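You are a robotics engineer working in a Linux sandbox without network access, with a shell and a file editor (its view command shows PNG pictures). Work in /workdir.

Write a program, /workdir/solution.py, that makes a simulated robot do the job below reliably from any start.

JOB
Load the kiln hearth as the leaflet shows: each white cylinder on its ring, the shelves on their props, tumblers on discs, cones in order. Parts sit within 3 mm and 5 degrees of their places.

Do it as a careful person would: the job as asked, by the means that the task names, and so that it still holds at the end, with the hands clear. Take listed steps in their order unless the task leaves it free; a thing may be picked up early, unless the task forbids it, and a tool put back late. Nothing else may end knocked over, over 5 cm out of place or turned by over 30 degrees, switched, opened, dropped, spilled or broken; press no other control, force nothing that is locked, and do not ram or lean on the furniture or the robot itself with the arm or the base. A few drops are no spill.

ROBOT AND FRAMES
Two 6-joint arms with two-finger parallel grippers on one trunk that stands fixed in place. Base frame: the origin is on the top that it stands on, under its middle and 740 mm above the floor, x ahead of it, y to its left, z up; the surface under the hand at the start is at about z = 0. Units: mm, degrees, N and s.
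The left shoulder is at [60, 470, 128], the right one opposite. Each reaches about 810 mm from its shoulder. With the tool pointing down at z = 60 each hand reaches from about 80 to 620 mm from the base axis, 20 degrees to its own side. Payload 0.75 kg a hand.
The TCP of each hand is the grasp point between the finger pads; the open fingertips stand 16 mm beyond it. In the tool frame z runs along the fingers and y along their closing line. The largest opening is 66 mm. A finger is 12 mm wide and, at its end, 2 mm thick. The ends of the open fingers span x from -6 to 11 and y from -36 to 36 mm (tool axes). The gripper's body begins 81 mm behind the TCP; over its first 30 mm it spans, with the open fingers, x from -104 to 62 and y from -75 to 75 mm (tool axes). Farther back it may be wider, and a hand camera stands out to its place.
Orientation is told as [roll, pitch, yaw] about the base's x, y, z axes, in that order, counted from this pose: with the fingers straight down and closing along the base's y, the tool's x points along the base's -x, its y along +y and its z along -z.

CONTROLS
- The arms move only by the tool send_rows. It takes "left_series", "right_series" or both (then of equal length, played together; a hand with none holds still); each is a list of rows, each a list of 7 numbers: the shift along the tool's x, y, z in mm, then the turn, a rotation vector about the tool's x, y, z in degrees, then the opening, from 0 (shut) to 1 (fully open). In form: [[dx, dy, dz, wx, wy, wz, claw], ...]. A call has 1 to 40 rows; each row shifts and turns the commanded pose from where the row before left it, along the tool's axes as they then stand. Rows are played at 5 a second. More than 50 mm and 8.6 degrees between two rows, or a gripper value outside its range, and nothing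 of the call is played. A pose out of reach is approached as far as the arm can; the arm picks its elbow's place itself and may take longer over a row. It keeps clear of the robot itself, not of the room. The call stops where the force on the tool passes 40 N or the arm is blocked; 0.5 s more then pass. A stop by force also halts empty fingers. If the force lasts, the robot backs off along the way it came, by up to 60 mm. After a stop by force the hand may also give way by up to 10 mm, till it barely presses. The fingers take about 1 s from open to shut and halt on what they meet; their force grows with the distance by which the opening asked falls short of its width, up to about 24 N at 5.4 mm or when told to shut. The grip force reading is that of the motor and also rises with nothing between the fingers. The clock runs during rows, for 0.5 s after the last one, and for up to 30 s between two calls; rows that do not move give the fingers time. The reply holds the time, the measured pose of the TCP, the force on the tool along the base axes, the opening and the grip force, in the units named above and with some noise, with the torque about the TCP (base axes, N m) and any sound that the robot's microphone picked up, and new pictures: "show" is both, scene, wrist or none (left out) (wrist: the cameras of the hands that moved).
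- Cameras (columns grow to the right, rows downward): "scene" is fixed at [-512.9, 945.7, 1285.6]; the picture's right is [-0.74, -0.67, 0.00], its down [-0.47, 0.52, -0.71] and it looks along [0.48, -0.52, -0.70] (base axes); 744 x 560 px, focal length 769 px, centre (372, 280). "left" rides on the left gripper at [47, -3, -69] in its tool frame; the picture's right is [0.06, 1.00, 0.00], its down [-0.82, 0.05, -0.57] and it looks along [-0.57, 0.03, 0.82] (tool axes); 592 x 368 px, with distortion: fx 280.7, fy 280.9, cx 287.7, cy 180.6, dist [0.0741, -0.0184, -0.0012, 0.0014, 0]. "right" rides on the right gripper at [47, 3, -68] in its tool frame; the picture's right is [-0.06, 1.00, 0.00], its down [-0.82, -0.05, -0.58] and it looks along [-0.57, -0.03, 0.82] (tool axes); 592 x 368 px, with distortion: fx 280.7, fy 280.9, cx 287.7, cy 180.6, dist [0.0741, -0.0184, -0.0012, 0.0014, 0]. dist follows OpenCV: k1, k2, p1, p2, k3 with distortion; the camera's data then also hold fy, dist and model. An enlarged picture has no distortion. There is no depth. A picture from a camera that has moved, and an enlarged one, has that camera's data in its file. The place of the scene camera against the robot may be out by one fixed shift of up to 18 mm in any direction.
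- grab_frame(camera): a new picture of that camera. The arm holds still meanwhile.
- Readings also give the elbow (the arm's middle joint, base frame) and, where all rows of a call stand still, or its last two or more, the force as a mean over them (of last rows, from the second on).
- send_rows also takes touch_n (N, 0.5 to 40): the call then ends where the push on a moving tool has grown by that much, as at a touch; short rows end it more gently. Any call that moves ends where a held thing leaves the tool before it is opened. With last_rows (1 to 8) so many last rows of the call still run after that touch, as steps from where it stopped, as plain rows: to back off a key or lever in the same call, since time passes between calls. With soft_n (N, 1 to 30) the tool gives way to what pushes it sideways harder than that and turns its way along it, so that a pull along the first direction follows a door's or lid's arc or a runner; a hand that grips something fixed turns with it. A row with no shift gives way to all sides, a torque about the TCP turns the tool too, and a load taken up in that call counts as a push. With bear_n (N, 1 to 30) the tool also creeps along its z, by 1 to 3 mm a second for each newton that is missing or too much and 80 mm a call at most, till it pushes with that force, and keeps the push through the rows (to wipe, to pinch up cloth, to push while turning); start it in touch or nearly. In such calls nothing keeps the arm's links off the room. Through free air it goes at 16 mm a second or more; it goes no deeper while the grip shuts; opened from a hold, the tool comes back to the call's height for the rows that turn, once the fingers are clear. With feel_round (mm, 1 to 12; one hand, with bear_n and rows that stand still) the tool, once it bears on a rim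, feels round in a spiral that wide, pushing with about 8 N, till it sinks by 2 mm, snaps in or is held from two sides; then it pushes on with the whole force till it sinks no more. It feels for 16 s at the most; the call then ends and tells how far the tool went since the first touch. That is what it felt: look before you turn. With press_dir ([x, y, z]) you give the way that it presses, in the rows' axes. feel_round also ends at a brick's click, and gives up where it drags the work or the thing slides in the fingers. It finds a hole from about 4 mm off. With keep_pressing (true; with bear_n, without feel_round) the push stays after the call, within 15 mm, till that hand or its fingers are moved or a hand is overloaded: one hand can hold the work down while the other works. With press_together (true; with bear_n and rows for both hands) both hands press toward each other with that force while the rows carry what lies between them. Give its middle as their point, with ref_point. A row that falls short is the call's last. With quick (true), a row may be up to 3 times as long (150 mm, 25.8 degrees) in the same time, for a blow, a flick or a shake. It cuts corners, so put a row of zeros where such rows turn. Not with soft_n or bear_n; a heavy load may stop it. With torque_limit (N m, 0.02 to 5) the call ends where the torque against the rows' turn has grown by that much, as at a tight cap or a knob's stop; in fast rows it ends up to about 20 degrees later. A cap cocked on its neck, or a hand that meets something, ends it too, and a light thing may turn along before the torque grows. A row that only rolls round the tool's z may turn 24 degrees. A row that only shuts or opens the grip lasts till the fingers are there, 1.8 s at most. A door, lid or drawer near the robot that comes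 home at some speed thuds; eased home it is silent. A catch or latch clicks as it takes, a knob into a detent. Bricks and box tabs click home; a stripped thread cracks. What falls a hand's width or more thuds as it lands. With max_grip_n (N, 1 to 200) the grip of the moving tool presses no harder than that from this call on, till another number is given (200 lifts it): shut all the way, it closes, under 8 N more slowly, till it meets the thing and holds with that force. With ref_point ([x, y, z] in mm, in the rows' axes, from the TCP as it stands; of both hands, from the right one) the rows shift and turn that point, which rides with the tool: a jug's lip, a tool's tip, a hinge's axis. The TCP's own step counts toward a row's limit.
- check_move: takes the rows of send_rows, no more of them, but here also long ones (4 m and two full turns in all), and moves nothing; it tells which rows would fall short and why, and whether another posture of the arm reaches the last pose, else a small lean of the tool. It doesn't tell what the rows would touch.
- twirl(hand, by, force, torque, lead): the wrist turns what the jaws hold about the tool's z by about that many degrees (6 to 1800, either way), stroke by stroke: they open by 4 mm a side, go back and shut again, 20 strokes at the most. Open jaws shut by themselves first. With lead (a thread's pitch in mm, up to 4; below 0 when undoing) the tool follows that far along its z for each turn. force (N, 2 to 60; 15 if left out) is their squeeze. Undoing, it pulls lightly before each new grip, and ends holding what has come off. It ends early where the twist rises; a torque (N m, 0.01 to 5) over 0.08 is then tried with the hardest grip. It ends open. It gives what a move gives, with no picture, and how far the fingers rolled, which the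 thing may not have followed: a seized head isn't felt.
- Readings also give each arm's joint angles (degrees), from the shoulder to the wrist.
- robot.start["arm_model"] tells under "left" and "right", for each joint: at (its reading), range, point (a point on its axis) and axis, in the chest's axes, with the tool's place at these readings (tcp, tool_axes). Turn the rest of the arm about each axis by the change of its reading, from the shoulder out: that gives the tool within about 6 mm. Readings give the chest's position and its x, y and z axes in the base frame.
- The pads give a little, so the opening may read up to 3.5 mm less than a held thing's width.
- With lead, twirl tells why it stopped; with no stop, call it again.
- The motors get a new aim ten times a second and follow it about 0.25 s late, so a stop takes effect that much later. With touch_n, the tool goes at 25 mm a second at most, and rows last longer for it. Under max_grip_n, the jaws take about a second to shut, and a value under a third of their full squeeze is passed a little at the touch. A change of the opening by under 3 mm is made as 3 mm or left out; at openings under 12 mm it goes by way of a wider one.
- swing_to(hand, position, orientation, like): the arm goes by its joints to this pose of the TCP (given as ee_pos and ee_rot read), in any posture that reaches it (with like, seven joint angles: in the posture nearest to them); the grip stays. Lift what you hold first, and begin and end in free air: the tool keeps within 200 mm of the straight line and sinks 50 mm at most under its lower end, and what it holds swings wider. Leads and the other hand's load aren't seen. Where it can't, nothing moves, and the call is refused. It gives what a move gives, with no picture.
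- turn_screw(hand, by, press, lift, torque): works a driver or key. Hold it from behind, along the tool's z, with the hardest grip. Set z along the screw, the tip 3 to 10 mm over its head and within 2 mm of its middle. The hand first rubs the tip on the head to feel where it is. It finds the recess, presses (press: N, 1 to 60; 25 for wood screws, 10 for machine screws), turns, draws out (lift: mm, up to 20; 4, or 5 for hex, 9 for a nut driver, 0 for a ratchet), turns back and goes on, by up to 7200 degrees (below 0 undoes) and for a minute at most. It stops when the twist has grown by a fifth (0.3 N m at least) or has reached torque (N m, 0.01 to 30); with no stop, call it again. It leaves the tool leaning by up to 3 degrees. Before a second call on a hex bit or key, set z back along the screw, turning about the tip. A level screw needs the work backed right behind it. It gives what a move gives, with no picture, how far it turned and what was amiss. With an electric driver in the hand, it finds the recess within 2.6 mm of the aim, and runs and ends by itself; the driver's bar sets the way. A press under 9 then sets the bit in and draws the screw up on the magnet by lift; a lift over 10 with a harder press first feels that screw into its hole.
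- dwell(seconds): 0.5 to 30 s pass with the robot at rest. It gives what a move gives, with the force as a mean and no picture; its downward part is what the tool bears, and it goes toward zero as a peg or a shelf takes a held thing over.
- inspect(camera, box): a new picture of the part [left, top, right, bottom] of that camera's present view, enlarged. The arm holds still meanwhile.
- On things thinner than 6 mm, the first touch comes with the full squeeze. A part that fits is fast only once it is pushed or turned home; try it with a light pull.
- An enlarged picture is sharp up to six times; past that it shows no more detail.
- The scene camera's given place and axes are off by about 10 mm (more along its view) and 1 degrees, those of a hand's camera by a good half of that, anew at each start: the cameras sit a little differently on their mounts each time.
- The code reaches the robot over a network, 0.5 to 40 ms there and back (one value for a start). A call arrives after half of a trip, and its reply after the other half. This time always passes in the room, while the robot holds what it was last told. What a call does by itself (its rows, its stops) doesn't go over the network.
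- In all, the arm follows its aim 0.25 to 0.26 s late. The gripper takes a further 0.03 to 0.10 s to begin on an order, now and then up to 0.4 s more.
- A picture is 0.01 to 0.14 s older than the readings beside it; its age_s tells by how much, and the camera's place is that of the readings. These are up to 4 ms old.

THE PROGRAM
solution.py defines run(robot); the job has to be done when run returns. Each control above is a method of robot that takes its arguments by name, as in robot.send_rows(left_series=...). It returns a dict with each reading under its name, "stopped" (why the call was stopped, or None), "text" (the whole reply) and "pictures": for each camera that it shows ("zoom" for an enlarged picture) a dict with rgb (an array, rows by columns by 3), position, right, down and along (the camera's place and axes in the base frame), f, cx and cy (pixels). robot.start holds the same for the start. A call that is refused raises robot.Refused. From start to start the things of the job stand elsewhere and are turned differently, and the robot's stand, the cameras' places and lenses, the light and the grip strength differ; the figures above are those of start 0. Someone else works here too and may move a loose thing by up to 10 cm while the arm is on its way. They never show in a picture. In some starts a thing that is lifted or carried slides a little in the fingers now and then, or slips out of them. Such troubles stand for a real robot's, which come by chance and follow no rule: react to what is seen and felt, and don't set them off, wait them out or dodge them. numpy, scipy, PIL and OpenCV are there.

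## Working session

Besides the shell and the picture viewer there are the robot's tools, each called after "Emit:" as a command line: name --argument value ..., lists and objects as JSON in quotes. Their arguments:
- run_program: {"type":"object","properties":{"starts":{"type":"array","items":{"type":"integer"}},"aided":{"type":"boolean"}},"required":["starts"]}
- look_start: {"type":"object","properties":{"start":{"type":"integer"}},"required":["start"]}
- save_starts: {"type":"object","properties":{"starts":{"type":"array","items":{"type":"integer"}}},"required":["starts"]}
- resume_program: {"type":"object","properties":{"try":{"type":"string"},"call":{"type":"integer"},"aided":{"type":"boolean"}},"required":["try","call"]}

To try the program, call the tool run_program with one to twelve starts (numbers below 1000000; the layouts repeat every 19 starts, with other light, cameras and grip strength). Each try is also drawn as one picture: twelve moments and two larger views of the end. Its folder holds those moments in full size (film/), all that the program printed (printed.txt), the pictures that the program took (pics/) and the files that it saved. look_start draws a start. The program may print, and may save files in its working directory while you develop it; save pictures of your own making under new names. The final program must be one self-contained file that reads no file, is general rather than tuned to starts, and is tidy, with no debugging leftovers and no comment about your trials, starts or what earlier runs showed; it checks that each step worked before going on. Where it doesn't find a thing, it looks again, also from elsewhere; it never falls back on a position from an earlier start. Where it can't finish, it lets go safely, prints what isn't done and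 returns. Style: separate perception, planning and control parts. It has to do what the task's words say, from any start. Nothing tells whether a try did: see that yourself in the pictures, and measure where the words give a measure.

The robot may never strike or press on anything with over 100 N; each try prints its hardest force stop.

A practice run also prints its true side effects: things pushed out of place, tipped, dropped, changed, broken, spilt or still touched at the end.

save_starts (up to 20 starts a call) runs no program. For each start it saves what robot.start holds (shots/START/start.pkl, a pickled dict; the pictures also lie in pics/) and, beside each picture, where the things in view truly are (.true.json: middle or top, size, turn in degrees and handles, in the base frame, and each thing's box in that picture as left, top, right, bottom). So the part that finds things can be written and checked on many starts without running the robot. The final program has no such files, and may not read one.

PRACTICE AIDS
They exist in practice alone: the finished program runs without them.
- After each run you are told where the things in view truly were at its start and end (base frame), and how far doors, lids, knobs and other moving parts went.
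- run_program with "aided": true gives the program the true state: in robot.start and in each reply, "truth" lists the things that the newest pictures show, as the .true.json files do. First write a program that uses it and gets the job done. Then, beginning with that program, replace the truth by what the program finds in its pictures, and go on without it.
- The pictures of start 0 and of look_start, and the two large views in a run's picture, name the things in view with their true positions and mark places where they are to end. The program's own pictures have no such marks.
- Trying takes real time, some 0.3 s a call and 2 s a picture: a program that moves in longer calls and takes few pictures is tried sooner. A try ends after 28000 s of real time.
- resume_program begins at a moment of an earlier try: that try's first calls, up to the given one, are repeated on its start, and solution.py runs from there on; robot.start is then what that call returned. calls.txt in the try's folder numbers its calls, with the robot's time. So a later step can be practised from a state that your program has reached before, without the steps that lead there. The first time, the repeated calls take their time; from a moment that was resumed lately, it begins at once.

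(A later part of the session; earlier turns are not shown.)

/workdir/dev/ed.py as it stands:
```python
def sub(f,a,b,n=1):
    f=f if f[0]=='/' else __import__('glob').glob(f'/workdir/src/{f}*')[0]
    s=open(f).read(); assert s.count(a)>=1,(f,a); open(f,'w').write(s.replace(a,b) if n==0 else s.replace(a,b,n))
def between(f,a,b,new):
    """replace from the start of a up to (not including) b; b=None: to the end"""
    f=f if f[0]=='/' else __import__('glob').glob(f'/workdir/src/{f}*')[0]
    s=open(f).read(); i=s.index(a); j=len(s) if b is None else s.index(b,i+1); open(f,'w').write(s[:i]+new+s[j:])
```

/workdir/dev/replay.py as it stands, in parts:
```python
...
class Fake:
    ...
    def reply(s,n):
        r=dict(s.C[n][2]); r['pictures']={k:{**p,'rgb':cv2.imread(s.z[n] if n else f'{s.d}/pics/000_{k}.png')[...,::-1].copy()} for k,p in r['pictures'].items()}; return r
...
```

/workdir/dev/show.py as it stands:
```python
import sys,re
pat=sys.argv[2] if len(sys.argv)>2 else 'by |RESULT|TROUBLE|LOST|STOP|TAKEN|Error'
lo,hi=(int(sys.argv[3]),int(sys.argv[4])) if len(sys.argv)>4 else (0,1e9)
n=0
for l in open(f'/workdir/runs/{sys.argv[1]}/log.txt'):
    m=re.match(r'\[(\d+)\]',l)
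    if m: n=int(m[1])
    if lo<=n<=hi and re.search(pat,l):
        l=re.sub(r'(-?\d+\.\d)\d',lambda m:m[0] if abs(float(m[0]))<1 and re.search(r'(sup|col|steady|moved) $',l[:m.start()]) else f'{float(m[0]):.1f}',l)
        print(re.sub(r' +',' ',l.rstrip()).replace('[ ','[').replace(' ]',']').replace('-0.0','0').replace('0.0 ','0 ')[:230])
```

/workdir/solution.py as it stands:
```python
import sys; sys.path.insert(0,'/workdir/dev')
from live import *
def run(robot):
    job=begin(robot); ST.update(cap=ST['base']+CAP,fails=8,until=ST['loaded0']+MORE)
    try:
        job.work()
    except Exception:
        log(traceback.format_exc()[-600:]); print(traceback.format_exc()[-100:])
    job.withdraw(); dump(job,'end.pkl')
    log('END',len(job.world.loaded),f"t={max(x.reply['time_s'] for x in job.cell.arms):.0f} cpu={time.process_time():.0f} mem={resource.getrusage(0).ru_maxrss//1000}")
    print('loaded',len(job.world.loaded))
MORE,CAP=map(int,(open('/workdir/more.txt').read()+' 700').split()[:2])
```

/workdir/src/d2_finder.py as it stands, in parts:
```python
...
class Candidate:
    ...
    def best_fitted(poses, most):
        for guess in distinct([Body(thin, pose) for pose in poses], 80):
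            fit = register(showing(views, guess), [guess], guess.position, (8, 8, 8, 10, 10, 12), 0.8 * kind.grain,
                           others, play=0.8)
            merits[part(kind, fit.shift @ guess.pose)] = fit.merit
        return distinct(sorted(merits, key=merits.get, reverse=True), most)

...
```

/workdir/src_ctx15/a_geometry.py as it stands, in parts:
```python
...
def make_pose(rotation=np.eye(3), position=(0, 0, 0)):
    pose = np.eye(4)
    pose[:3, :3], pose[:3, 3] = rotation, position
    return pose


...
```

Emit:
resume_program --try "052_start342" --call 1227

```text
start 342: the program ran to its end; ended at 1627 s after 150 calls; force stops 0; side effects: none; picture: runs/053_start342/film.png
truly, at the start (base frame, mm): kiln hearth middle [354.0, 47.0, 23.0], turned -89.0 degrees; shelf prop middle [250.0, 415.0, 22.0], turned -114.0 degrees; shelf prop middle [215.0, 125.0, 38.0], turned -172.0 degrees; shelf prop middle [298.0, 231.0, 47.0], turned -95.0 degrees; shelf prop middle [272.0, 323.0, 22.0], turned 153.0 degrees; narrow porcelain cylinder middle [415.0, -370.0, 39.0], turned 114.0 degrees; medium porcelain cylinder middle [199.0, -461.0, 27.0], turned 112.0 degrees; wide porcelain cylinder middle [465.0, -180.0, 33.0], turned -90.0 degrees; kiln shelf middle [462.0, 325.0, 22.0], turned -90.0 degrees; firing disc middle [307.0, -148.0, 13.0], turned -86.0 degrees; dipped tumbler middle [503.0, -371.0, 35.0], turned -103.0 degrees; kiln shelf middle [372.0, 325.0, 22.0], turned -90.0 degrees; firing disc middle [380.0, -141.0, 13.0], turned -106.0 degrees; dipped tumbler middle [382.0, -262.0, 35.0], turned -90.0 degrees; cone plaque middle [148.0, -322.0, 7.0], turned 53.0 degrees; witness cone middle [95.0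, -178.0, 30.0], turned -40.0 degrees
truly, at the end (base frame, mm): kiln hearth middle [354.0, 47.0, 23.0], turned -89.0 degrees; shelf prop middle [324.0, 140.0, 79.0], turned -89.0 degrees; shelf prop middle [328.0, -47.0, 79.0], turned -89.0 degrees; shelf prop middle [413.0, -45.0, 79.0], turned -89.0 degrees; shelf prop middle [410.0, 142.0, 79.0], turned 91.0 degrees; narrow porcelain cylinder middle [325.0, 85.0, 76.0], turned 129.0 degrees; medium porcelain cylinder middle [328.0, 13.0, 73.0], turned 23.0 degrees; wide porcelain cylinder middle [412.0, 48.0, 70.0], turned -103.0 degrees; kiln shelf middle [327.0, 47.0, 121.0], turned -89.0 degrees; firing disc middle [413.0, 103.0, 130.0], turned -31.0 degrees; dipped tumbler middle [412.0, 102.0, 160.0], turned -118.0 degrees; kiln shelf middle [413.0, 48.0, 121.0], turned -89.0 degrees; firing disc middle [414.0, -7.0, 130.0], turned -143.0 degrees; dipped tumbler middle [413.0, -7.0, 160.0], turned -151.0 degrees; cone plaque middle [326.0, 87.0, 133.0], turned -90.0 degrees; witness cone middle [325.0, 124.0, 161.0], turned 30.0 degrees
loaded 18
```

Emit:
resume_program --try "052_start355" --call 1445

```text
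start 355: the program ran to its end; ended at 3207 s after 1369 calls; force stops 0; side effects: none; picture: runs/054_start355/film.png
truly, at the start (base frame, mm): kiln hearth middle [357.0, -67.0, 23.0], turned -84.0 degrees; shelf prop middle [309.0, 335.0, 47.0], turned -15.0 degrees; shelf prop middle [163.0, 355.0, 38.0], turned 111.0 degrees; shelf prop middle [178.0, 176.0, 38.0], turned -135.0 degrees; shelf prop middle [300.0, 207.0, 47.0], turned -30.0 degrees; narrow porcelain cylinder middle [298.0, -469.0, 39.0], turned 37.0 degrees; medium porcelain cylinder middle [283.0, -568.0, 27.0], turned -97.0 degrees; wide porcelain cylinder middle [601.0, -494.0, 24.0], turned -56.0 degrees; kiln shelf middle [462.0, 225.0, 22.0], turned -90.0 degrees; firing disc middle [315.0, -338.0, 13.0], turned 81.0 degrees; dipped tumbler middle [625.0, -351.0, 26.0], turned -3.0 degrees; kiln shelf middle [372.0, 225.0, 22.0], turned -90.0 degrees; firing disc middle [501.0, -583.0, 4.0], turned -155.0 degrees; dipped tumbler middle [382.0, -362.0, 35.0], turned -90.0 degrees; cone plaque middle [200.0, -306.0, 13.0], turned -65.0 degrees; witness cone middle [302.0, -249.0, 39.0], turned 67.0 degrees
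truly, at the end (base frame, mm): kiln hearth middle [357.0, -67.0, 23.0], turned -84.0 degrees; shelf prop middle [405.0, 34.0, 79.0], turned 96.0 degrees; shelf prop middle [320.0, 23.0, 79.0], turned -84.0 degrees; shelf prop middle [341.0, -163.0, 79.0], turned -84.0 degrees; shelf prop middle [426.0, -154.0, 79.0], turned -84.0 degrees; narrow porcelain cylinder middle [326.0, -30.0, 76.0], turned -43.0 degrees; medium porcelain cylinder middle [334.0, -103.0, 73.0], turned -24.0 degrees; wide porcelain cylinder middle [416.0, -60.0, 70.0], turned -23.0 degrees; kiln shelf middle [330.0, -70.0, 121.0], turned -83.0 degrees; firing disc middle [410.0, -5.0, 130.0], turned 126.0 degrees; dipped tumbler middle [408.0, -6.0, 160.0], turned 104.0 degrees; kiln shelf middle [415.0, -61.0, 121.0], turned 96.0 degrees; firing disc middle [421.0, -115.0, 130.0], turned -137.0 degrees; dipped tumbler middle [421.0, -116.0, 160.0], turned 52.0 degrees; cone plaque middle [325.0, -31.0, 133.0], turned -83.0 degrees; witness cone middle [320.0, 4.0, 161.0], turned 36.0 degrees
                                              ^^^^^^^^^^^^^^^^^^^^^^^^^^^^^^
RuntimeError: dev done

loaded 16
```

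```bash
cd /workdir; python dev/show.py 054_start355 'by |RESULT|TROUBLE|LOST|STOP|Error|NOTE|FAULT|found|search' | cut -c1-130; python dev/show.py 053_start342 'by |RESULT|TROUBLE|STOP|Error|NOTE|FAULT|found|search' | cut -c1-130
```

```text
[1629] NOTE no transfer
[1793] NOTE no transfer
[1957] NOTE no transfer
[1957] yellow cone: tile at [340.2 -138.5 161.] by right tilt 10 skew 0 cost 2.2 final False to [400. -290. 44.]
[1985] yellow cone: plaque at [329.6 -33.8 133.] by right tilt 10 skew 0 cost 2.2 final False to [150. -270. 7.]
[2014] yellow cone: shelf at [333.6 -72.4 121.] by right tilt 0 skew 0 cost 7.2 final False to [390. -630. 5.]
[2039] yellow cone: blue tumbler at [424.6 -119.8 160.] by right tilt 10 skew 0 cost 2.0 final False to [300. -350. 35.]
[2064] yellow cone: green tumbler at [413.4 -9.8 160.] by left tilt 30 skew 0 cost 4.3 final False to [310. 150. 35.]
[2093] yellow cone: disc at [424.5 -119.4 130.] by right tilt 0 skew 0 cost 5.7 final False to [470. -370. 13.]
[2125] yellow cone: disc at [413.9 -9.2 130.] by right tilt 20 skew 0 cost 7.4 final False to [190. -210. 4.]
[2152] yellow cone: shelf at [419.9 -64.9 121.] by right tilt 15 skew 0 cost 7.7 final False to [600. -580. 5.]
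[2197] found yellow cone [406.5 -17.9 49.9] tilt 93 sup 0.72 col 0.92
[2197] rear shelf: wide cylinder at [419.0 -63.7 70.] by right tilt 10 skew 0 cost 2.2 final False to [550. -380. 24.]
[2228] wide cylinder: prop at [408.9 28.8 78.5] by left tilt 20 skew 0 cost 2.5 final False to [420. 190. 46.5]
[2258] wide cylinder: yellow cone at [407.0 -17.1 49.7] by left tilt 30 skew 0 cost 16.5 final False to [320. 260. 12.6]
[2293] wide cylinder: wide cylinder at [549.8 -380.6 24.] by right tilt 10 skew 0 cost 1.4 final True to [419.1 -64.6 70.]
[2330] RESULT wide cylinder 0.8 mm 0 deg
[2330] rear left prop: prop at [418.7 189.1 46.5] by left tilt 20 skew 0 cost 2.2 final True to [409.6 28.9 78.5]
[2367] RESULT rear left prop 1.2 mm 0.2 deg
[2367] rear shelf: shelf at [389.6 -629.3 5.] by right tilt 15 skew 0 cost 6.3 final True to [419.1 -64.6 121.]
[2372] TROUBLE the shelf is not where it should be
[2373] LOST the shelf is not where it should be
[2388] found shelf [315.2 -655.0 5.3] tilt 180 sup 0.85 col 0.74
[2388] rear shelf: shelf at [315.2 -655.0 5.] by right tilt 10 skew 0 cost 7.1 final True to [419.1 -64.6 121.]
[2436] RESULT rear shelf 0.7 mm 0.2 deg
[2436] front shelf: shelf at [600.2 -580.5 5.] by right tilt 0 skew 0 cost 6.0 final True to [333.5 -73.3 121.]
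[2472] RESULT front shelf 0.5 mm 0.2 deg
[2472] left disc: disc at [471.6 -370.1 13.] by right tilt 20 skew 0 cost 6.7 final True to [413.3 -10 130.]
[2512] RESULT left disc 0.9 mm 0 deg
[2512] right disc: disc at [189.7 -211.3 4.] by right tilt 10 skew 0 cost 5.2 final True to [424.2 -119.4 130.]
[2553] RESULT right disc 0.6 mm 0 deg
[2553] green tumbler: green tumbler at [310.3 150.1 35.] by left tilt 30 skew 0 cost 3.8 final True to [413.7 -9.8 160.]
[2595] RESULT green tumbler 2.1 mm 0 deg
[2595] blue tumbler: blue tumbler at [300.1 -349.7 35.] by right tilt 10 skew 0 cost 1.3 final True to [424.5 -119.3 160.]
[2632] RESULT blue tumbler 0.6 mm 0 deg
[2632] plaque: plaque at [150.9 -269.7 7.] by right tilt 10 skew 0 cost 1.7 final True to [329.6 -33.4 133.]
[2672] RESULT plaque 1.2 mm 0 deg
[2672] tile: tile at [399.5 -289.7 44.] by right tilt 10 skew 0 cost 1.8 final True to [340.4 -137.9 161.]
[2706] RESULT tile 0.8 mm 0.3 deg
[2706] yellow cone: yellow cone at [320.5 259. 12.8] by left tilt 10 skew 0 cost 62.2 final False to [222.4 164.3 12.6]
[2735] yellow cone: yellow cone at [222.8 165.0 12.9] by right tilt 40 skew 0 cost 44.7 final False to [374.1 -499.0 12.6]
[2765] yellow cone: yellow cone at [374.3 -498.4 12.7] by right tilt 43 skew 0 cost 18.6 final True to [326.0 -0.3 161.]
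[2813] RESULT yellow cone 0.2 mm 0.7 deg
 if len(job.world.loaded)>=ST.get('until',99): raise RuntimeError('dev done')
RuntimeError: dev done
[1227] purple cone: purple cone at [638.1 -228.1 3.8] by right tilt 30 skew 0 cost 29.7 final False to [583.4 -360.2 3.8]
[1252] TROUBLE the purple cone was pushed aside
[1268] found purple cone [600.5 -289.4 3.4] tilt 93 sup 0.78 col 0.94
[1268] purple cone: purple cone at [600.5 -289.4 3.8] by right tilt 1 skew 0 cost 49.0 final False to [290.4 -391.4 12.6]
[1296] purple cone: purple cone at [289.9 -391.1 12.8] by right tilt 44 skew 0 cost 26.1 final False to [300. -250. 39.]
[1320] purple cone: purple cone at [299.6 -249.2 39.] by right tilt 30 skew 0 cost 3.6 final True to [326.7 56.6 161.1]
[1364] RESULT purple cone 0.2 mm 0.8 deg
```

```bash
cd /workdir; python dev/build.py; wc -l solution.py; cp solution.py solution_v054.py; cp -r src src_ctx16; cat dev/full_stub.py; cp dev/full_stub.py solution.py; rm -rf runs/00* runs/01* runs/02*/pics runs/03*/pics; df -h /workdir | tail -1
```

```text
3365 lines
unused attr force
long lines 1
3364 solution.py
import sys; sys.path.insert(0,'/workdir/dev')
from live import *
def run(robot):
    job=begin(robot)
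    try:
        if job.world.table is None: job.prepare()
        job.work()
    except Exception:
        log(traceback.format_exc()); print(traceback.format_exc()[-200:])
    job.withdraw(); dump(job,'end.pkl')
    log('END',len(job.world.loaded),f"t={max(x.reply['time_s'] for x in job.cell.arms):.0f} cpu={time.process_time():.0f} mem={resource.getrusage(0).ru_maxrss//1000}")
    print('loaded',len(job.world.loaded))
/dev/vda        252G   14G   68G  17% /
```

```bash
cd /workdir; awk 'length>120 && !/# dev/ {print FILENAME": "FNR": "$0}' src/*.py; grep -n "\.force" src/*.py | grep -v "# dev"
```

```text
src/d2_finder.py: 314:     leaders = best_fitted([guess.pose @ slide for guess in leaders for slide in slides], count + 4)   # long edges mislead
src/f1_arm.py:71:        self.force = np.array(reply[f"{self.hand}_wrist_force"])
```

```bash
cd /workdir; sed -n 296,322p src/d2_finder.py
```

```text
        chosen = []
        for body in bodies:
            gaps = (np.linalg.norm(body.corners[:, None] - other.corners, axis=2).min(1).max() for other in chosen)
            if len(chosen) < most and all(gap > 1.5 * kind.grain for gap in gaps):
                chosen.append(body)
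        return chosen

    def best_fitted(poses, most):
        for guess in distinct([Body(thin, pose) for pose in poses], 80):
            fit = register(showing(views, guess), [guess], guess.position, (8, 8, 8, 10, 10, 12), 0.8 * kind.grain,
                           others, play=0.8)
            merits[part(kind, fit.shift @ guess.pose)] = fit.merit
        return distinct(sorted(merits, key=merits.get, reverse=True), most)

    merits, thin, extent = {}, kind.shape.thinned(80), np.ptp(kind.shape.corners, axis=0)
    steps = np.arange(1.55 * kind.grain, 0.5 * extent.max(), 1.55 * kind.grain)
    slides = [make_pose(position=step * np.eye(3)[extent.argmax()]) for step in (*steps, *-steps)]
    leaders = best_fitted(tumbled_poses(views, kind, grid, others)[:1500], count + 4)
    leaders = best_fitted([guess.pose @ slide for guess in leaders for slide in slides], count + 4)   # long edges mislead
    return [examine_with_twins(views, guess, others) for guess in leaders]


def best_explanation(views, candidates, missing, others):
    """The credible candidates that explain the most without reaching into each other."""
    chosen = []
    for candidate in sorted(candidates, key=lambda c: -c.fit.merit * c.colour):
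        kind, known = candidate.part.kind, [*others, *(c.part for c in chosen)]
```

```bash
cd /workdir/dev; python - <<'EOF'
from ed import *
sub('d2','''    leaders = best_fitted([guess.pose @ slide for guess in leaders for slide in slides], count + 4)   # long edges mislead
''','''    leaders = best_fitted([guess.pose @ slide for guess in leaders for slide in slides], count + 4)
''')
sub('d2','''    slides = [make_pose(position=step * np.eye(3)[extent.argmax()]) for step in (*steps, *-steps)]
''','''    lengthwise = np.eye(3)[extent.argmax()]   # long edges fit nearly as well anywhere along themselves
    slides = [make_pose(position=step * lengthwise) for step in (*steps, *-steps)]
''')
sub('f1','''        self.force = np.array(reply[f"{self.hand}_wrist_force"])
''','''        self.force = np.array(reply[f"{self.hand}_wrist_force"])  # dev
''')
EOF
cd ..; python dev/build.py; cp solution.py solution_v054.py; cp dev/full_stub.py solution.py
```

```text
3365 lines
long lines 0
```

Emit:
run_program --starts '[361,362,364,366,371,373,375,376,377,378,379,374]'

```text
start 361: the simulator could not run this start; take another

start 362: the simulator could not run this start; take another

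start 364: the simulator could not run this start; take another

start 366: the program ran to its end; ended at 1881 s after 1314 calls; force stops 0; side effects: none; picture: runs/055_start366/film.png
truly, at the start (base frame, mm): kiln hearth middle [340.0, 27.0, 23.0], turned -92.0 degrees; shelf prop middle [168.0, 243.0, 13.0], turned -117.0 degrees; shelf prop middle [272.0, 420.0, 47.0], turned 76.0 degrees; shelf prop middle [199.0, 537.0, 38.0], turned 162.0 degrees; shelf prop middle [298.0, 225.0, 47.0], turned 4.0 degrees; narrow porcelain cylinder middle [163.0, -167.0, 18.0], turned 88.0 degrees; medium porcelain cylinder middle [638.0, -260.0, 27.0], turned -88.0 degrees; wide porcelain cylinder middle [390.0, -154.0, 33.0], turned 0.0 degrees; kiln shelf middle [462.0, 325.0, 22.0], turned -90.0 degrees; firing disc middle [288.0, -216.0, 13.0], turned 31.0 degrees; dipped tumbler middle [567.0, -251.0, 26.0], turned -62.0 degrees; kiln shelf middle [372.0, 325.0, 22.0], turned -90.0 degrees; firing disc middle [442.0, -352.0, 13.0], turned 57.0 degrees; dipped tumbler middle [382.0, -262.0, 35.0], turned -90.0 degrees; cone plaque middle [96.0, -194.0, 7.0], turned -119.0 degrees; witness cone middle [411.0, -207.0, 39.0], turned 145.0 degrees
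truly, at the end (base frame, mm): kiln hearth middle [340.0, 27.0, 23.0], turned -92.0 degrees; shelf prop middle [315.0, 122.0, 79.0], turned 88.0 degrees; shelf prop middle [394.0, -68.0, 79.0], turned 88.0 degrees; shelf prop middle [401.0, 119.0, 79.0], turned -92.0 degrees; shelf prop middle [309.0, -66.0, 79.0], turned 88.0 degrees; narrow porcelain cylinder middle [313.0, 69.0, 76.0], turned -65.0 degrees; medium porcelain cylinder middle [311.0, -6.0, 73.0], turned -30.0 degrees; wide porcelain cylinder middle [397.0, 24.0, 70.0], turned 84.0 degrees; kiln shelf middle [312.0, 26.0, 121.0], turned -92.0 degrees; firing disc middle [396.0, -30.0, 130.0], turned -47.0 degrees; dipped tumbler middle [400.0, 81.0, 160.0], turned -92.0 degrees; kiln shelf middle [398.0, 24.0, 121.0], turned -92.0 degrees; firing disc middle [400.0, 80.0, 130.0], turned 55.0 degrees; dipped tumbler middle [397.0, -30.0, 160.0], turned -19.0 degrees; cone plaque middle [312.0, 67.0, 133.0], turned -92.0 degrees; witness cone middle [312.0, 100.0, 161.0], turned 146.0 degrees
loaded 18

start 371: the program ran to its end; ended at 1460 s after 1036 calls; force stops 0; side effects: none; picture: runs/055_start371/film.png
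truly, at the start (base frame, mm): kiln hearth middle [343.0, 90.0, 23.0], turned -92.0 degrees; shelf prop middle [239.0, 598.0, 38.0], turned -9.0 degrees; shelf prop middle [142.0, 357.0, 38.0], turned 80.0 degrees; shelf prop middle [296.0, 253.0, 47.0], turned -86.0 degrees; shelf prop middle [200.0, 126.0, 38.0], turned 173.0 degrees; narrow porcelain cylinder middle [300.0, -294.0, 39.0], turned -6.0 degrees; medium porcelain cylinder middle [174.0, -356.0, 27.0], turned 143.0 degrees; wide porcelain cylinder middle [414.0, -390.0, 24.0], turned -5.0 degrees; kiln shelf middle [462.0, 375.0, 22.0], turned -90.0 degrees; firing disc middle [99.0, -184.0, 4.0], turned 47.0 degrees; dipped tumbler middle [456.0, -211.0, 35.0], turned -26.0 degrees; kiln shelf middle [372.0, 375.0, 22.0], turned -90.0 degrees; firing disc middle [252.0, -385.0, 4.0], turned -86.0 degrees; dipped tumbler middle [382.0, -212.0, 35.0], turned -90.0 degrees; cone plaque middle [242.0, -137.0, 16.0], turned -90.0 degrees; witness cone middle [367.0, -59.0, 27.0], turned -176.0 degrees
truly, at the end (base frame, mm): kiln hearth middle [343.0, 90.0, 23.0], turned -92.0 degrees; shelf prop middle [405.0, 181.0, 79.0], turned -92.0 degrees; shelf prop middle [318.0, 184.0, 79.0], turned -92.0 degrees; shelf prop middle [398.0, -7.0, 79.0], turned -92.0 degrees; shelf prop middle [312.0, -4.0, 79.0], turned -91.0 degrees; narrow porcelain cylinder middle [317.0, 130.0, 76.0], turned -37.0 degrees; medium porcelain cylinder middle [314.0, 56.0, 73.0], turned -8.0 degrees; wide porcelain cylinder middle [401.0, 88.0, 70.0], turned -103.0 degrees; kiln shelf middle [315.0, 90.0, 121.0], turned -92.0 degrees; firing disc middle [403.0, 142.0, 130.0], turned 50.0 degrees; dipped tumbler middle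 [403.0, 142.0, 160.0], turned -54.0 degrees; kiln shelf middle [401.0, 89.0, 121.0], turned 88.0 degrees; firing disc middle [399.0, 32.0, 130.0], turned -152.0 degrees; dipped tumbler middle [399.0, 33.0, 160.0], turned -139.0 degrees; cone plaque middle [317.0, 129.0, 133.0], turned -92.0 degrees; witness cone middle [317.0, 161.0, 161.0], turned 149.0 degrees
loaded 18

start 373: the simulator could not run this start; take another

start 375: the program did not end by itself; ended at 152 s after 123 calls; force stops 0; side effects: none; picture: runs/055_start375/film.png
truly, at the start (base frame, mm): kiln hearth middle [354.0, 37.0, 23.0], turned -90.0 degrees; shelf prop middle [200.0, 269.0, 44.0], turned 117.0 degrees; shelf prop middle [183.0, 375.0, 38.0], turned -77.0 degrees; shelf prop middle [159.0, 196.0, 38.0], turned 100.0 degrees; shelf prop middle [290.0, 351.0, 47.0], turned 174.0 degrees; narrow porcelain cylinder middle [499.0, -442.0, 30.0], turned -65.0 degrees; medium porcelain cylinder middle [465.0, -350.0, 36.0], turned -90.0 degrees; wide porcelain cylinder middle [314.0, -266.0, 33.0], turned -77.0 degrees; kiln shelf middle [462.0, 325.0, 22.0], turned -90.0 degrees; firing disc middle [463.0, -274.0, 13.0], turned 86.0 degrees; dipped tumbler middle [382.0, -177.0, 35.0], turned -90.0 degrees; kiln shelf middle [372.0, 325.0, 22.0], turned -90.0 degrees; firing disc middle [369.0, -421.0, 4.0], turned 74.0 degrees; dipped tumbler middle [382.0, -262.0, 35.0], turned -90.0 degrees; cone plaque middle [185.0, -328.0, 12.0], turned 114.0 degrees; witness cone middle [88.0, -187.0, 30.0], turned 152.0 degrees
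truly, at the end (base frame, mm): kiln hearth middle [354.0, 37.0, 23.0], turned -90.0 degrees; shelf prop middle [200.0, 269.0, 44.0], turned 117.0 degrees; shelf prop middle [183.0, 375.0, 38.0], turned -77.0 degrees; shelf prop middle [159.0, 196.0, 38.0], turned 100.0 degrees; shelf prop middle [290.0, 351.0, 47.0], turned 174.0 degrees; narrow porcelain cylinder middle [499.0, -442.0, 30.0], turned -65.0 degrees; medium porcelain cylinder middle [465.0, -350.0, 36.0], turned -90.0 degrees; wide porcelain cylinder middle [314.0, -266.0, 33.0], turned -77.0 degrees; kiln shelf middle [462.0, 325.0, 22.0], turned -90.0 degrees; firing disc middle [463.0, -274.0, 13.0], turned 86.0 degrees; dipped tumbler middle [382.0, -177.0, 35.0], turned -90.0 degrees; kiln shelf middle [372.0, 325.0, 22.0], turned -90.0 degrees; firing disc middle [369.0, -421.0, 4.0], turned 74.0 degrees; dipped tumbler middle [382.0, -262.0, 35.0], turned -90.0 degrees; cone plaque middle [185.0, -328.0, 12.0], turned 114.0 degrees; witness cone middle [88.0, -187.0, 30.0], turned 152.0 degrees

start 376: the program ran to its end; ended at 1568 s after 1106 calls; force stops 0; side effects: none; picture: runs/055_start376/film.png
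truly, at the start (base frame, mm): kiln hearth middle [326.0, 43.0, 23.0], turned -90.0 degrees; shelf prop middle [293.0, 446.0, 47.0], turned -63.0 degrees; shelf prop middle [159.0, 281.0, 38.0], turned -17.0 degrees; shelf prop middle [228.0, 517.0, 38.0], turned -48.0 degrees; shelf prop middle [262.0, 255.0, 47.0], turned 39.0 degrees; narrow porcelain cylinder middle [632.0, -401.0, 30.0], turned 141.0 degrees; medium porcelain cylinder middle [421.0, -337.0, 36.0], turned 114.0 degrees; wide porcelain cylinder middle [641.0, -291.0, 24.0], turned 166.0 degrees; kiln shelf middle [462.0, 325.0, 22.0], turned -90.0 degrees; firing disc middle [81.0, -189.0, 4.0], turned 58.0 degrees; dipped tumbler middle [283.0, -152.0, 35.0], turned 57.0 degrees; kiln shelf middle [372.0, 325.0, 22.0], turned -90.0 degrees; firing disc middle [521.0, -482.0, 4.0], turned 0.0 degrees; dipped tumbler middle [382.0, -262.0, 35.0], turned -90.0 degrees; cone plaque middle [303.0, -292.0, 16.0], turned -90.0 degrees; witness cone middle [346.0, -390.0, 39.0], turned 58.0 degrees
truly, at the end (base frame, mm): kiln hearth middle [326.0, 43.0, 23.0], turned -90.0 degrees; shelf prop middle [384.0, 136.0, 79.0], turned -90.0 degrees; shelf prop middle [297.0, -51.0, 79.0], turned 90.0 degrees; shelf prop middle [299.0, 136.0, 79.0], turned -91.0 degrees; shelf prop middle [383.0, -52.0, 79.0], turned 90.0 degrees; narrow porcelain cylinder middle [297.0, 82.0, 76.0], turned -113.0 degrees; medium porcelain cylinder middle [298.0, 8.0, 73.0], turned 118.0 degrees; wide porcelain cylinder middle [384.0, 43.0, 70.0], turned -143.0 degrees; kiln shelf middle [298.0, 44.0, 121.0], turned 89.0 degrees; firing disc middle [383.0, -13.0, 130.0], turned -9.0 degrees; dipped tumbler middle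 [385.0, 97.0, 160.0], turned -57.0 degrees; kiln shelf middle [384.0, 43.0, 121.0], turned 90.0 degrees; firing disc middle [385.0, 97.0, 130.0], turned -81.0 degrees; dipped tumbler middle [384.0, -14.0, 160.0], turned -1.0 degrees; cone plaque middle [297.0, 83.0, 133.0], turned -90.0 degrees; witness cone middle [297.0, 119.0, 161.0], turned 30.0 degrees
loaded 18

start 377: the simulator could not run this start; take another

start 378: the program ran to its end; ended at 1373 s after 982 calls; force stops 0; side effects: none; picture: runs/055_start378/film.png
truly, at the start (base frame, mm): kiln hearth middle [367.0, -66.0, 23.0], turned -93.0 degrees; shelf prop middle [291.0, 233.0, 47.0], turned 117.0 degrees; shelf prop middle [300.0, 156.0, 47.0], turned 27.0 degrees; shelf prop middle [155.0, 307.0, 38.0], turned 151.0 degrees; shelf prop middle [163.0, 69.0, 38.0], turned -32.0 degrees; narrow porcelain cylinder middle [447.0, -560.0, 30.0], turned -48.0 degrees; medium porcelain cylinder middle [220.0, -557.0, 27.0], turned 178.0 degrees; wide porcelain cylinder middle [114.0, -281.0, 24.0], turned 116.0 degrees; kiln shelf middle [462.0, 225.0, 22.0], turned -90.0 degrees; firing disc middle [567.0, -470.0, 4.0], turned 78.0 degrees; dipped tumbler middle [192.0, -389.0, 30.0], turned 172.0 degrees; kiln shelf middle [372.0, 225.0, 22.0], turned -90.0 degrees; firing disc middle [440.0, -272.0, 13.0], turned -155.0 degrees; dipped tumbler middle [382.0, -362.0, 35.0], turned -90.0 degrees; cone plaque middle [268.0, -266.0, 16.0], turned 116.0 degrees; witness cone middle [586.0, -333.0, 30.0], turned -45.0 degrees
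truly, at the end (base frame, mm): kiln hearth middle [367.0, -66.0, 23.0], turned -93.0 degrees; shelf prop middle [334.0, -158.0, 79.0], turned 87.0 degrees; shelf prop middle [431.0, 25.0, 79.0], turned -93.0 degrees; shelf prop middle [345.0, 29.0, 79.0], turned -93.0 degrees; shelf prop middle [421.0, -164.0, 79.0], turned -94.0 degrees; narrow porcelain cylinder middle [342.0, -25.0, 76.0], turned 83.0 degrees; medium porcelain cylinder middle [337.0, -97.0, 73.0], turned 132.0 degrees; wide porcelain cylinder middle [425.0, -69.0, 70.0], turned 43.0 degrees; kiln shelf middle [427.0, -70.0, 121.0], turned -93.0 degrees; firing disc middle [422.0, -125.0, 130.0], turned 131.0 degrees; dipped tumbler middle [429.0, -15.0, 160.0], turned 64.0 degrees; kiln shelf middle [339.0, -64.0, 121.0], turned -94.0 degrees; firing disc middle [429.0, -15.0, 130.0], turned -170.0 degrees; dipped tumbler middle [422.0, -125.0, 160.0], turned -93.0 degrees; cone plaque middle [343.0, -24.0, 133.0], turned -94.0 degrees; witness cone middle [348.0, 10.0, 161.0], turned -93.0 degrees
loaded 18

start 379: the program ran to its end; ended at 1725 s after 1216 calls; force stops 0; side effects: none; picture: runs/055_start379/film.png
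truly, at the start (base frame, mm): kiln hearth middle [361.0, 38.0, 23.0], turned -88.0 degrees; shelf prop middle [288.0, 403.0, 47.0], turned 37.0 degrees; shelf prop middle [239.0, 539.0, 38.0], turned -16.0 degrees; shelf prop middle [278.0, 210.0, 47.0], turned 117.0 degrees; shelf prop middle [171.0, 288.0, 38.0], turned -133.0 degrees; narrow porcelain cylinder middle [178.0, -205.0, 30.0], turned -2.0 degrees; medium porcelain cylinder middle [254.0, -141.0, 36.0], turned -117.0 degrees; wide porcelain cylinder middle [469.0, -156.0, 33.0], turned -18.0 degrees; kiln shelf middle [462.0, 325.0, 22.0], turned -90.0 degrees; firing disc middle [76.0, -253.0, 4.0], turned -136.0 degrees; dipped tumbler middle [464.0, -259.0, 35.0], turned 118.0 degrees; kiln shelf middle [372.0, 325.0, 22.0], turned -90.0 degrees; firing disc middle [263.0, -415.0, 9.0], turned -165.0 degrees; dipped tumbler middle [382.0, -262.0, 35.0], turned -90.0 degrees; cone plaque middle [360.0, -477.0, 7.0], turned 118.0 degrees; witness cone middle [507.0, -461.0, 30.0], turned -139.0 degrees
truly, at the end (base frame, mm): kiln hearth middle [361.0, 38.0, 23.0], turned -88.0 degrees; shelf prop middle [424.0, -53.0, 79.0], turned -88.0 degrees; shelf prop middle [330.0, 130.0, 79.0], turned -88.0 degrees; shelf prop middle [337.0, -56.0, 79.0], turned -87.0 degrees; shelf prop middle [416.0, 134.0, 79.0], turned 93.0 degrees; narrow porcelain cylinder middle [332.0, 77.0, 76.0], turned -108.0 degrees; medium porcelain cylinder middle [335.0, 3.0, 73.0], turned -165.0 degrees; wide porcelain cylinder middle [419.0, 41.0, 70.0], turned -14.0 degrees; kiln shelf middle [335.0, 38.0, 121.0], turned -87.0 degrees; firing disc middle [418.0, 95.0, 130.0], turned 103.0 degrees; dipped tumbler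 middle [417.0, 95.0, 160.0], turned 71.0 degrees; kiln shelf middle [420.0, 41.0, 121.0], turned -87.0 degrees; firing disc middle [421.0, -15.0, 130.0], turned 92.0 degrees; dipped tumbler middle [421.0, -15.0, 160.0], turned -147.0 degrees; cone plaque middle [333.0, 76.0, 133.0], turned -87.0 degrees; witness cone middle [335.0, 110.0, 161.0], turned -88.0 degrees
loaded 18

start 374: the program ran to its end; ended at 1575 s after 1113 calls; force stops 0; side effects: none; picture: runs/055_start374/film.png
truly, at the start (base frame, mm): kiln hearth middle [357.0, -67.0, 23.0], turned -84.0 degrees; shelf prop middle [309.0, 335.0, 47.0], turned -15.0 degrees; shelf prop middle [163.0, 355.0, 38.0], turned 111.0 degrees; shelf prop middle [178.0, 176.0, 38.0], turned -135.0 degrees; shelf prop middle [300.0, 207.0, 47.0], turned -30.0 degrees; narrow porcelain cylinder middle [298.0, -469.0, 39.0], turned 37.0 degrees; medium porcelain cylinder middle [283.0, -568.0, 27.0], turned -97.0 degrees; wide porcelain cylinder middle [601.0, -494.0, 24.0], turned -56.0 degrees; kiln shelf middle [462.0, 225.0, 22.0], turned -90.0 degrees; firing disc middle [315.0, -338.0, 13.0], turned 81.0 degrees; dipped tumbler middle [625.0, -351.0, 26.0], turned -3.0 degrees; kiln shelf middle [372.0, 225.0, 22.0], turned -90.0 degrees; firing disc middle [501.0, -583.0, 4.0], turned -155.0 degrees; dipped tumbler middle [382.0, -362.0, 35.0], turned -90.0 degrees; cone plaque middle [200.0, -306.0, 13.0], turned -65.0 degrees; witness cone middle [302.0, -249.0, 39.0], turned 67.0 degrees
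truly, at the end (base frame, mm): kiln hearth middle [357.0, -67.0, 23.0], turned -84.0 degrees; shelf prop middle [405.0, 33.0, 79.0], turned 97.0 degrees; shelf prop middle [320.0, 23.0, 79.0], turned -84.0 degrees; shelf prop middle [341.0, -162.0, 79.0], turned 96.0 degrees; shelf prop middle [426.0, -153.0, 79.0], turned -84.0 degrees; narrow porcelain cylinder middle [325.0, -31.0, 76.0], turned -50.0 degrees; medium porcelain cylinder middle [333.0, -104.0, 73.0], turned -27.0 degrees; wide porcelain cylinder middle [415.0, -61.0, 70.0], turned -4.0 degrees; kiln shelf middle [415.0, -59.0, 121.0], turned -83.0 degrees; firing disc middle [409.0, -4.0, 130.0], turned 178.0 degrees; dipped tumbler middle [409.0, -4.0, 160.0], turned 35.0 degrees; kiln shelf middle [330.0, -69.0, 121.0], turned -83.0 degrees; firing disc middle [421.0, -115.0, 130.0], turned -71.0 degrees; dipped tumbler middle [422.0, -114.0, 160.0], turned -115.0 degrees; cone plaque middle [325.0, -30.0, 133.0], turned -84.0 degrees; witness cone middle [320.0, 3.0, 161.0], turned 157.0 degrees
loaded 18
```

```bash
cd /workdir; ls runs | grep 055; for s in 361 362 364 373 377 375; do echo "== $s"; ls runs/055_start$s 2>/dev/null | tr '\n' ' '; tail -3 runs/055_start$s/log.txt 2>/dev/null | cut -c1-200; tail -3 runs/055_start$s/printed.txt 2>/dev/null; done; dmesg 2>/dev/null | tail -5; free -m; N=2200 python dev/sum.py 055 2>&1 | cut -c1-220
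```

```text
055_start361
055_start362
055_start364
055_start366
055_start371
055_start373
055_start374
055_start375
055_start376
055_start377
055_start378
055_start379
== 361
calls.pkl log.txt pics printed.txt snap solution.py trace.pkl [47] right sightings 10 [1.37 0.6  0.18 0.19 0.3  0.23 0.16 0.25 0.17 0.48]
[50] hearth in scene moved [ 0.    0.   -0.05 -0.   -0.   -0.  ]
[123] fixtures [360.15 328.77] 0.4 0.61; [ 364.3  -260.82] 0.4 0.63; [519.94  33.99] 0.4 0.76; [336.84  33.29] 0.5 0.64; hearth [370.86  51.32   0.  ]
== 362
calls.pkl log.txt pics printed.txt snap solution.py trace.pkl [47] right sightings 10 [0.18 0.41 0.27 0.26 0.1  0.14 0.18 0.15 0.25 0.23]
[50] hearth in scene moved [ 0.    0.   -0.01  0.    0.    0.  ]
[123] fixtures [310.03 174.8 ] -0.2 0.64; [ 307.31 -415.07] -0.3 0.75; [ 468.06 -122.6 ] -0.4 0.83; [ 281.16 -119.99] -0.3 0.62; hearth [ 293.56 -113.09    0.  ]
== 364
calls.pkl log.txt pics printed.txt snap solution.py trace.pkl [48] right sightings 10 [0.27 0.17 0.26 0.24 0.11 0.31 0.12 0.11 0.48 0.8 ]
[51] hearth in scene moved [ 0.   -0.   -0.06 -0.   -0.   -0.  ]
[122] fixtures [356.91 225.1 ] 0.3 0.59; [ 359.63 -364.75] 0.2 0.65; [515.35 -69.59] 0.3 0.70; [331.44 -70.68] 0.3 0.64; hearth [364.3  -68.83   0.  ]
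== 373
calls.pkl log.txt pics printed.txt snap solution.py trace.pkl [47] right sightings 10 [0.47 0.29 0.14 0.23 0.19 0.27 0.78 0.36 0.45 0.14]
[50] hearth in scene moved [-0.02  0.   -0.07 -0.01 -0.02  0.  ]
[120] fixtures [350.63 325.56] 0.4 0.56; [ 357.73 -264.9 ] 0.2 0.69; [515.59  30.91] 0.4 0.79; [333.12  27.29] 0.2 0.54; hearth [353.55  11.43   0.  ]
== 377
calls.pkl log.txt pics printed.txt snap solution.py trace.pkl [47] right sightings 10 [0.92 0.51 0.43 0.49 0.22 0.18 0.24 0.08 0.08 0.07]
[50] hearth in scene moved [-0.01 -0.01  0.02  0.01 -0.    0.  ]
[117] fixtures [362.87 328.91] 0.4 0.70; [ 367.3  -261.24] 0.4 0.64; [526.97  35.46] -0.4 0.79; [339.11  34.45] 0.4 0.74; hearth [376.22  40.35   0.  ]
== 375
calls.pkl calls.txt film film.png log.txt pics printed.txt snap solution.py trace.pkl [47] right sightings 10 [1.   0.44 0.37 0.43 0.18 0.18 0.25 0.12 0.33 0.15]
[50] hearth in scene moved [ 0.01 -0.01 -0.08 -0.01 -0.    0.  ]
[123] fixtures [362.89 322.99] -0.4 0.65; [ 358.12 -266.71] -0.7 0.68; [519.08  26.27] -0.4 0.84; [335.88  27.5 ] -0.3 0.74; hearth [370.    34.51   0.  ]
               total        used        free      shared  buff/cache   available
Mem:            3984         438        2885          13         953        3546
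Swap:              0           0           0
055_start361  

055_start362  

055_start364  

055_start366 |121 ncyli R10 c18 relay . |149 ncyli R40=1.3/0.0 |183 wcyli R20=0.9/0.0 |221 mcyli R20=0.2/0.0 |260 rrprop L30=0.5/0.0 |299 frprop L20=0.3/0.1 |341 rlprop L20 <357 left arm has no free way> . |370 rlprop L1

055_start371 |121 ncyli R40=0.6/0.0 |157 wcyli R30=0.4/0.0 |200 mcyli R20=0.7/0.0 |234 rrprop L20=0.4/0.3 |273 frprop L10=0.8/0.4 |309 rlprop L10=1.1/0.1 |346 flprop L30=0.5/0.1 |390 rshel L5=1.2/0.1 |433 fshel L5=0.6/0.

055_start373  

055_start374 |123 ncyli R10=1.2/0.0 |164 wcyli R10=0.6/0.0 |210 mcyli R0=1.0/0.0 |248 rrprop L10 relay . |279 rrprop R30=0.2/0.1 |325 frprop R50=0.9/0.0 |371 rlprop L20=0.2/0.3 |413 flprop L10=0.4/0.1 |465 rshel L35=0.6/

055_start375  

055_start376 |117 ncyli R20=0.9/0.0 |159 wcyli R20=1.1/0.0 |195 mcyli R10=0.7/0.0 |239 rrprop L30=0.5/0.1 |280 frprop L20=0.6/0.1 |334 rlprop L10=0.9/0.1 |372 flprop L0=0.9/0.1 |421 rshel L10=0.8/0.2 |464 fshel L0=0.7/0.

055_start377  

055_start378 |123 ncyli R10=0.2/0.0 |158 wcyli R10=0.6/0.0 |191 mcyli R10=1.4/0.0 |227 rrprop R30=1.1/0.4 |266 frprop L10 relay . |297 frprop R20=0.6/0.1 |337 rlprop L20=0.9/0.1 |381 flprop L10=0.2/0.2 |430 rshel L45=1.3

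055_start379 |117 ncyli R30 <130 right arm stopped: held thing left tool> |149 ncyli R15 c18 relay . |176 ncyli R40=0.3/0.0 |214 wcyli R30=0.5/0.0 |252 mcyli R10=0.6/0.0 |291 rrprop L40 .=0.3/0.0 |370 frprop L20=0.9/0.1 
```

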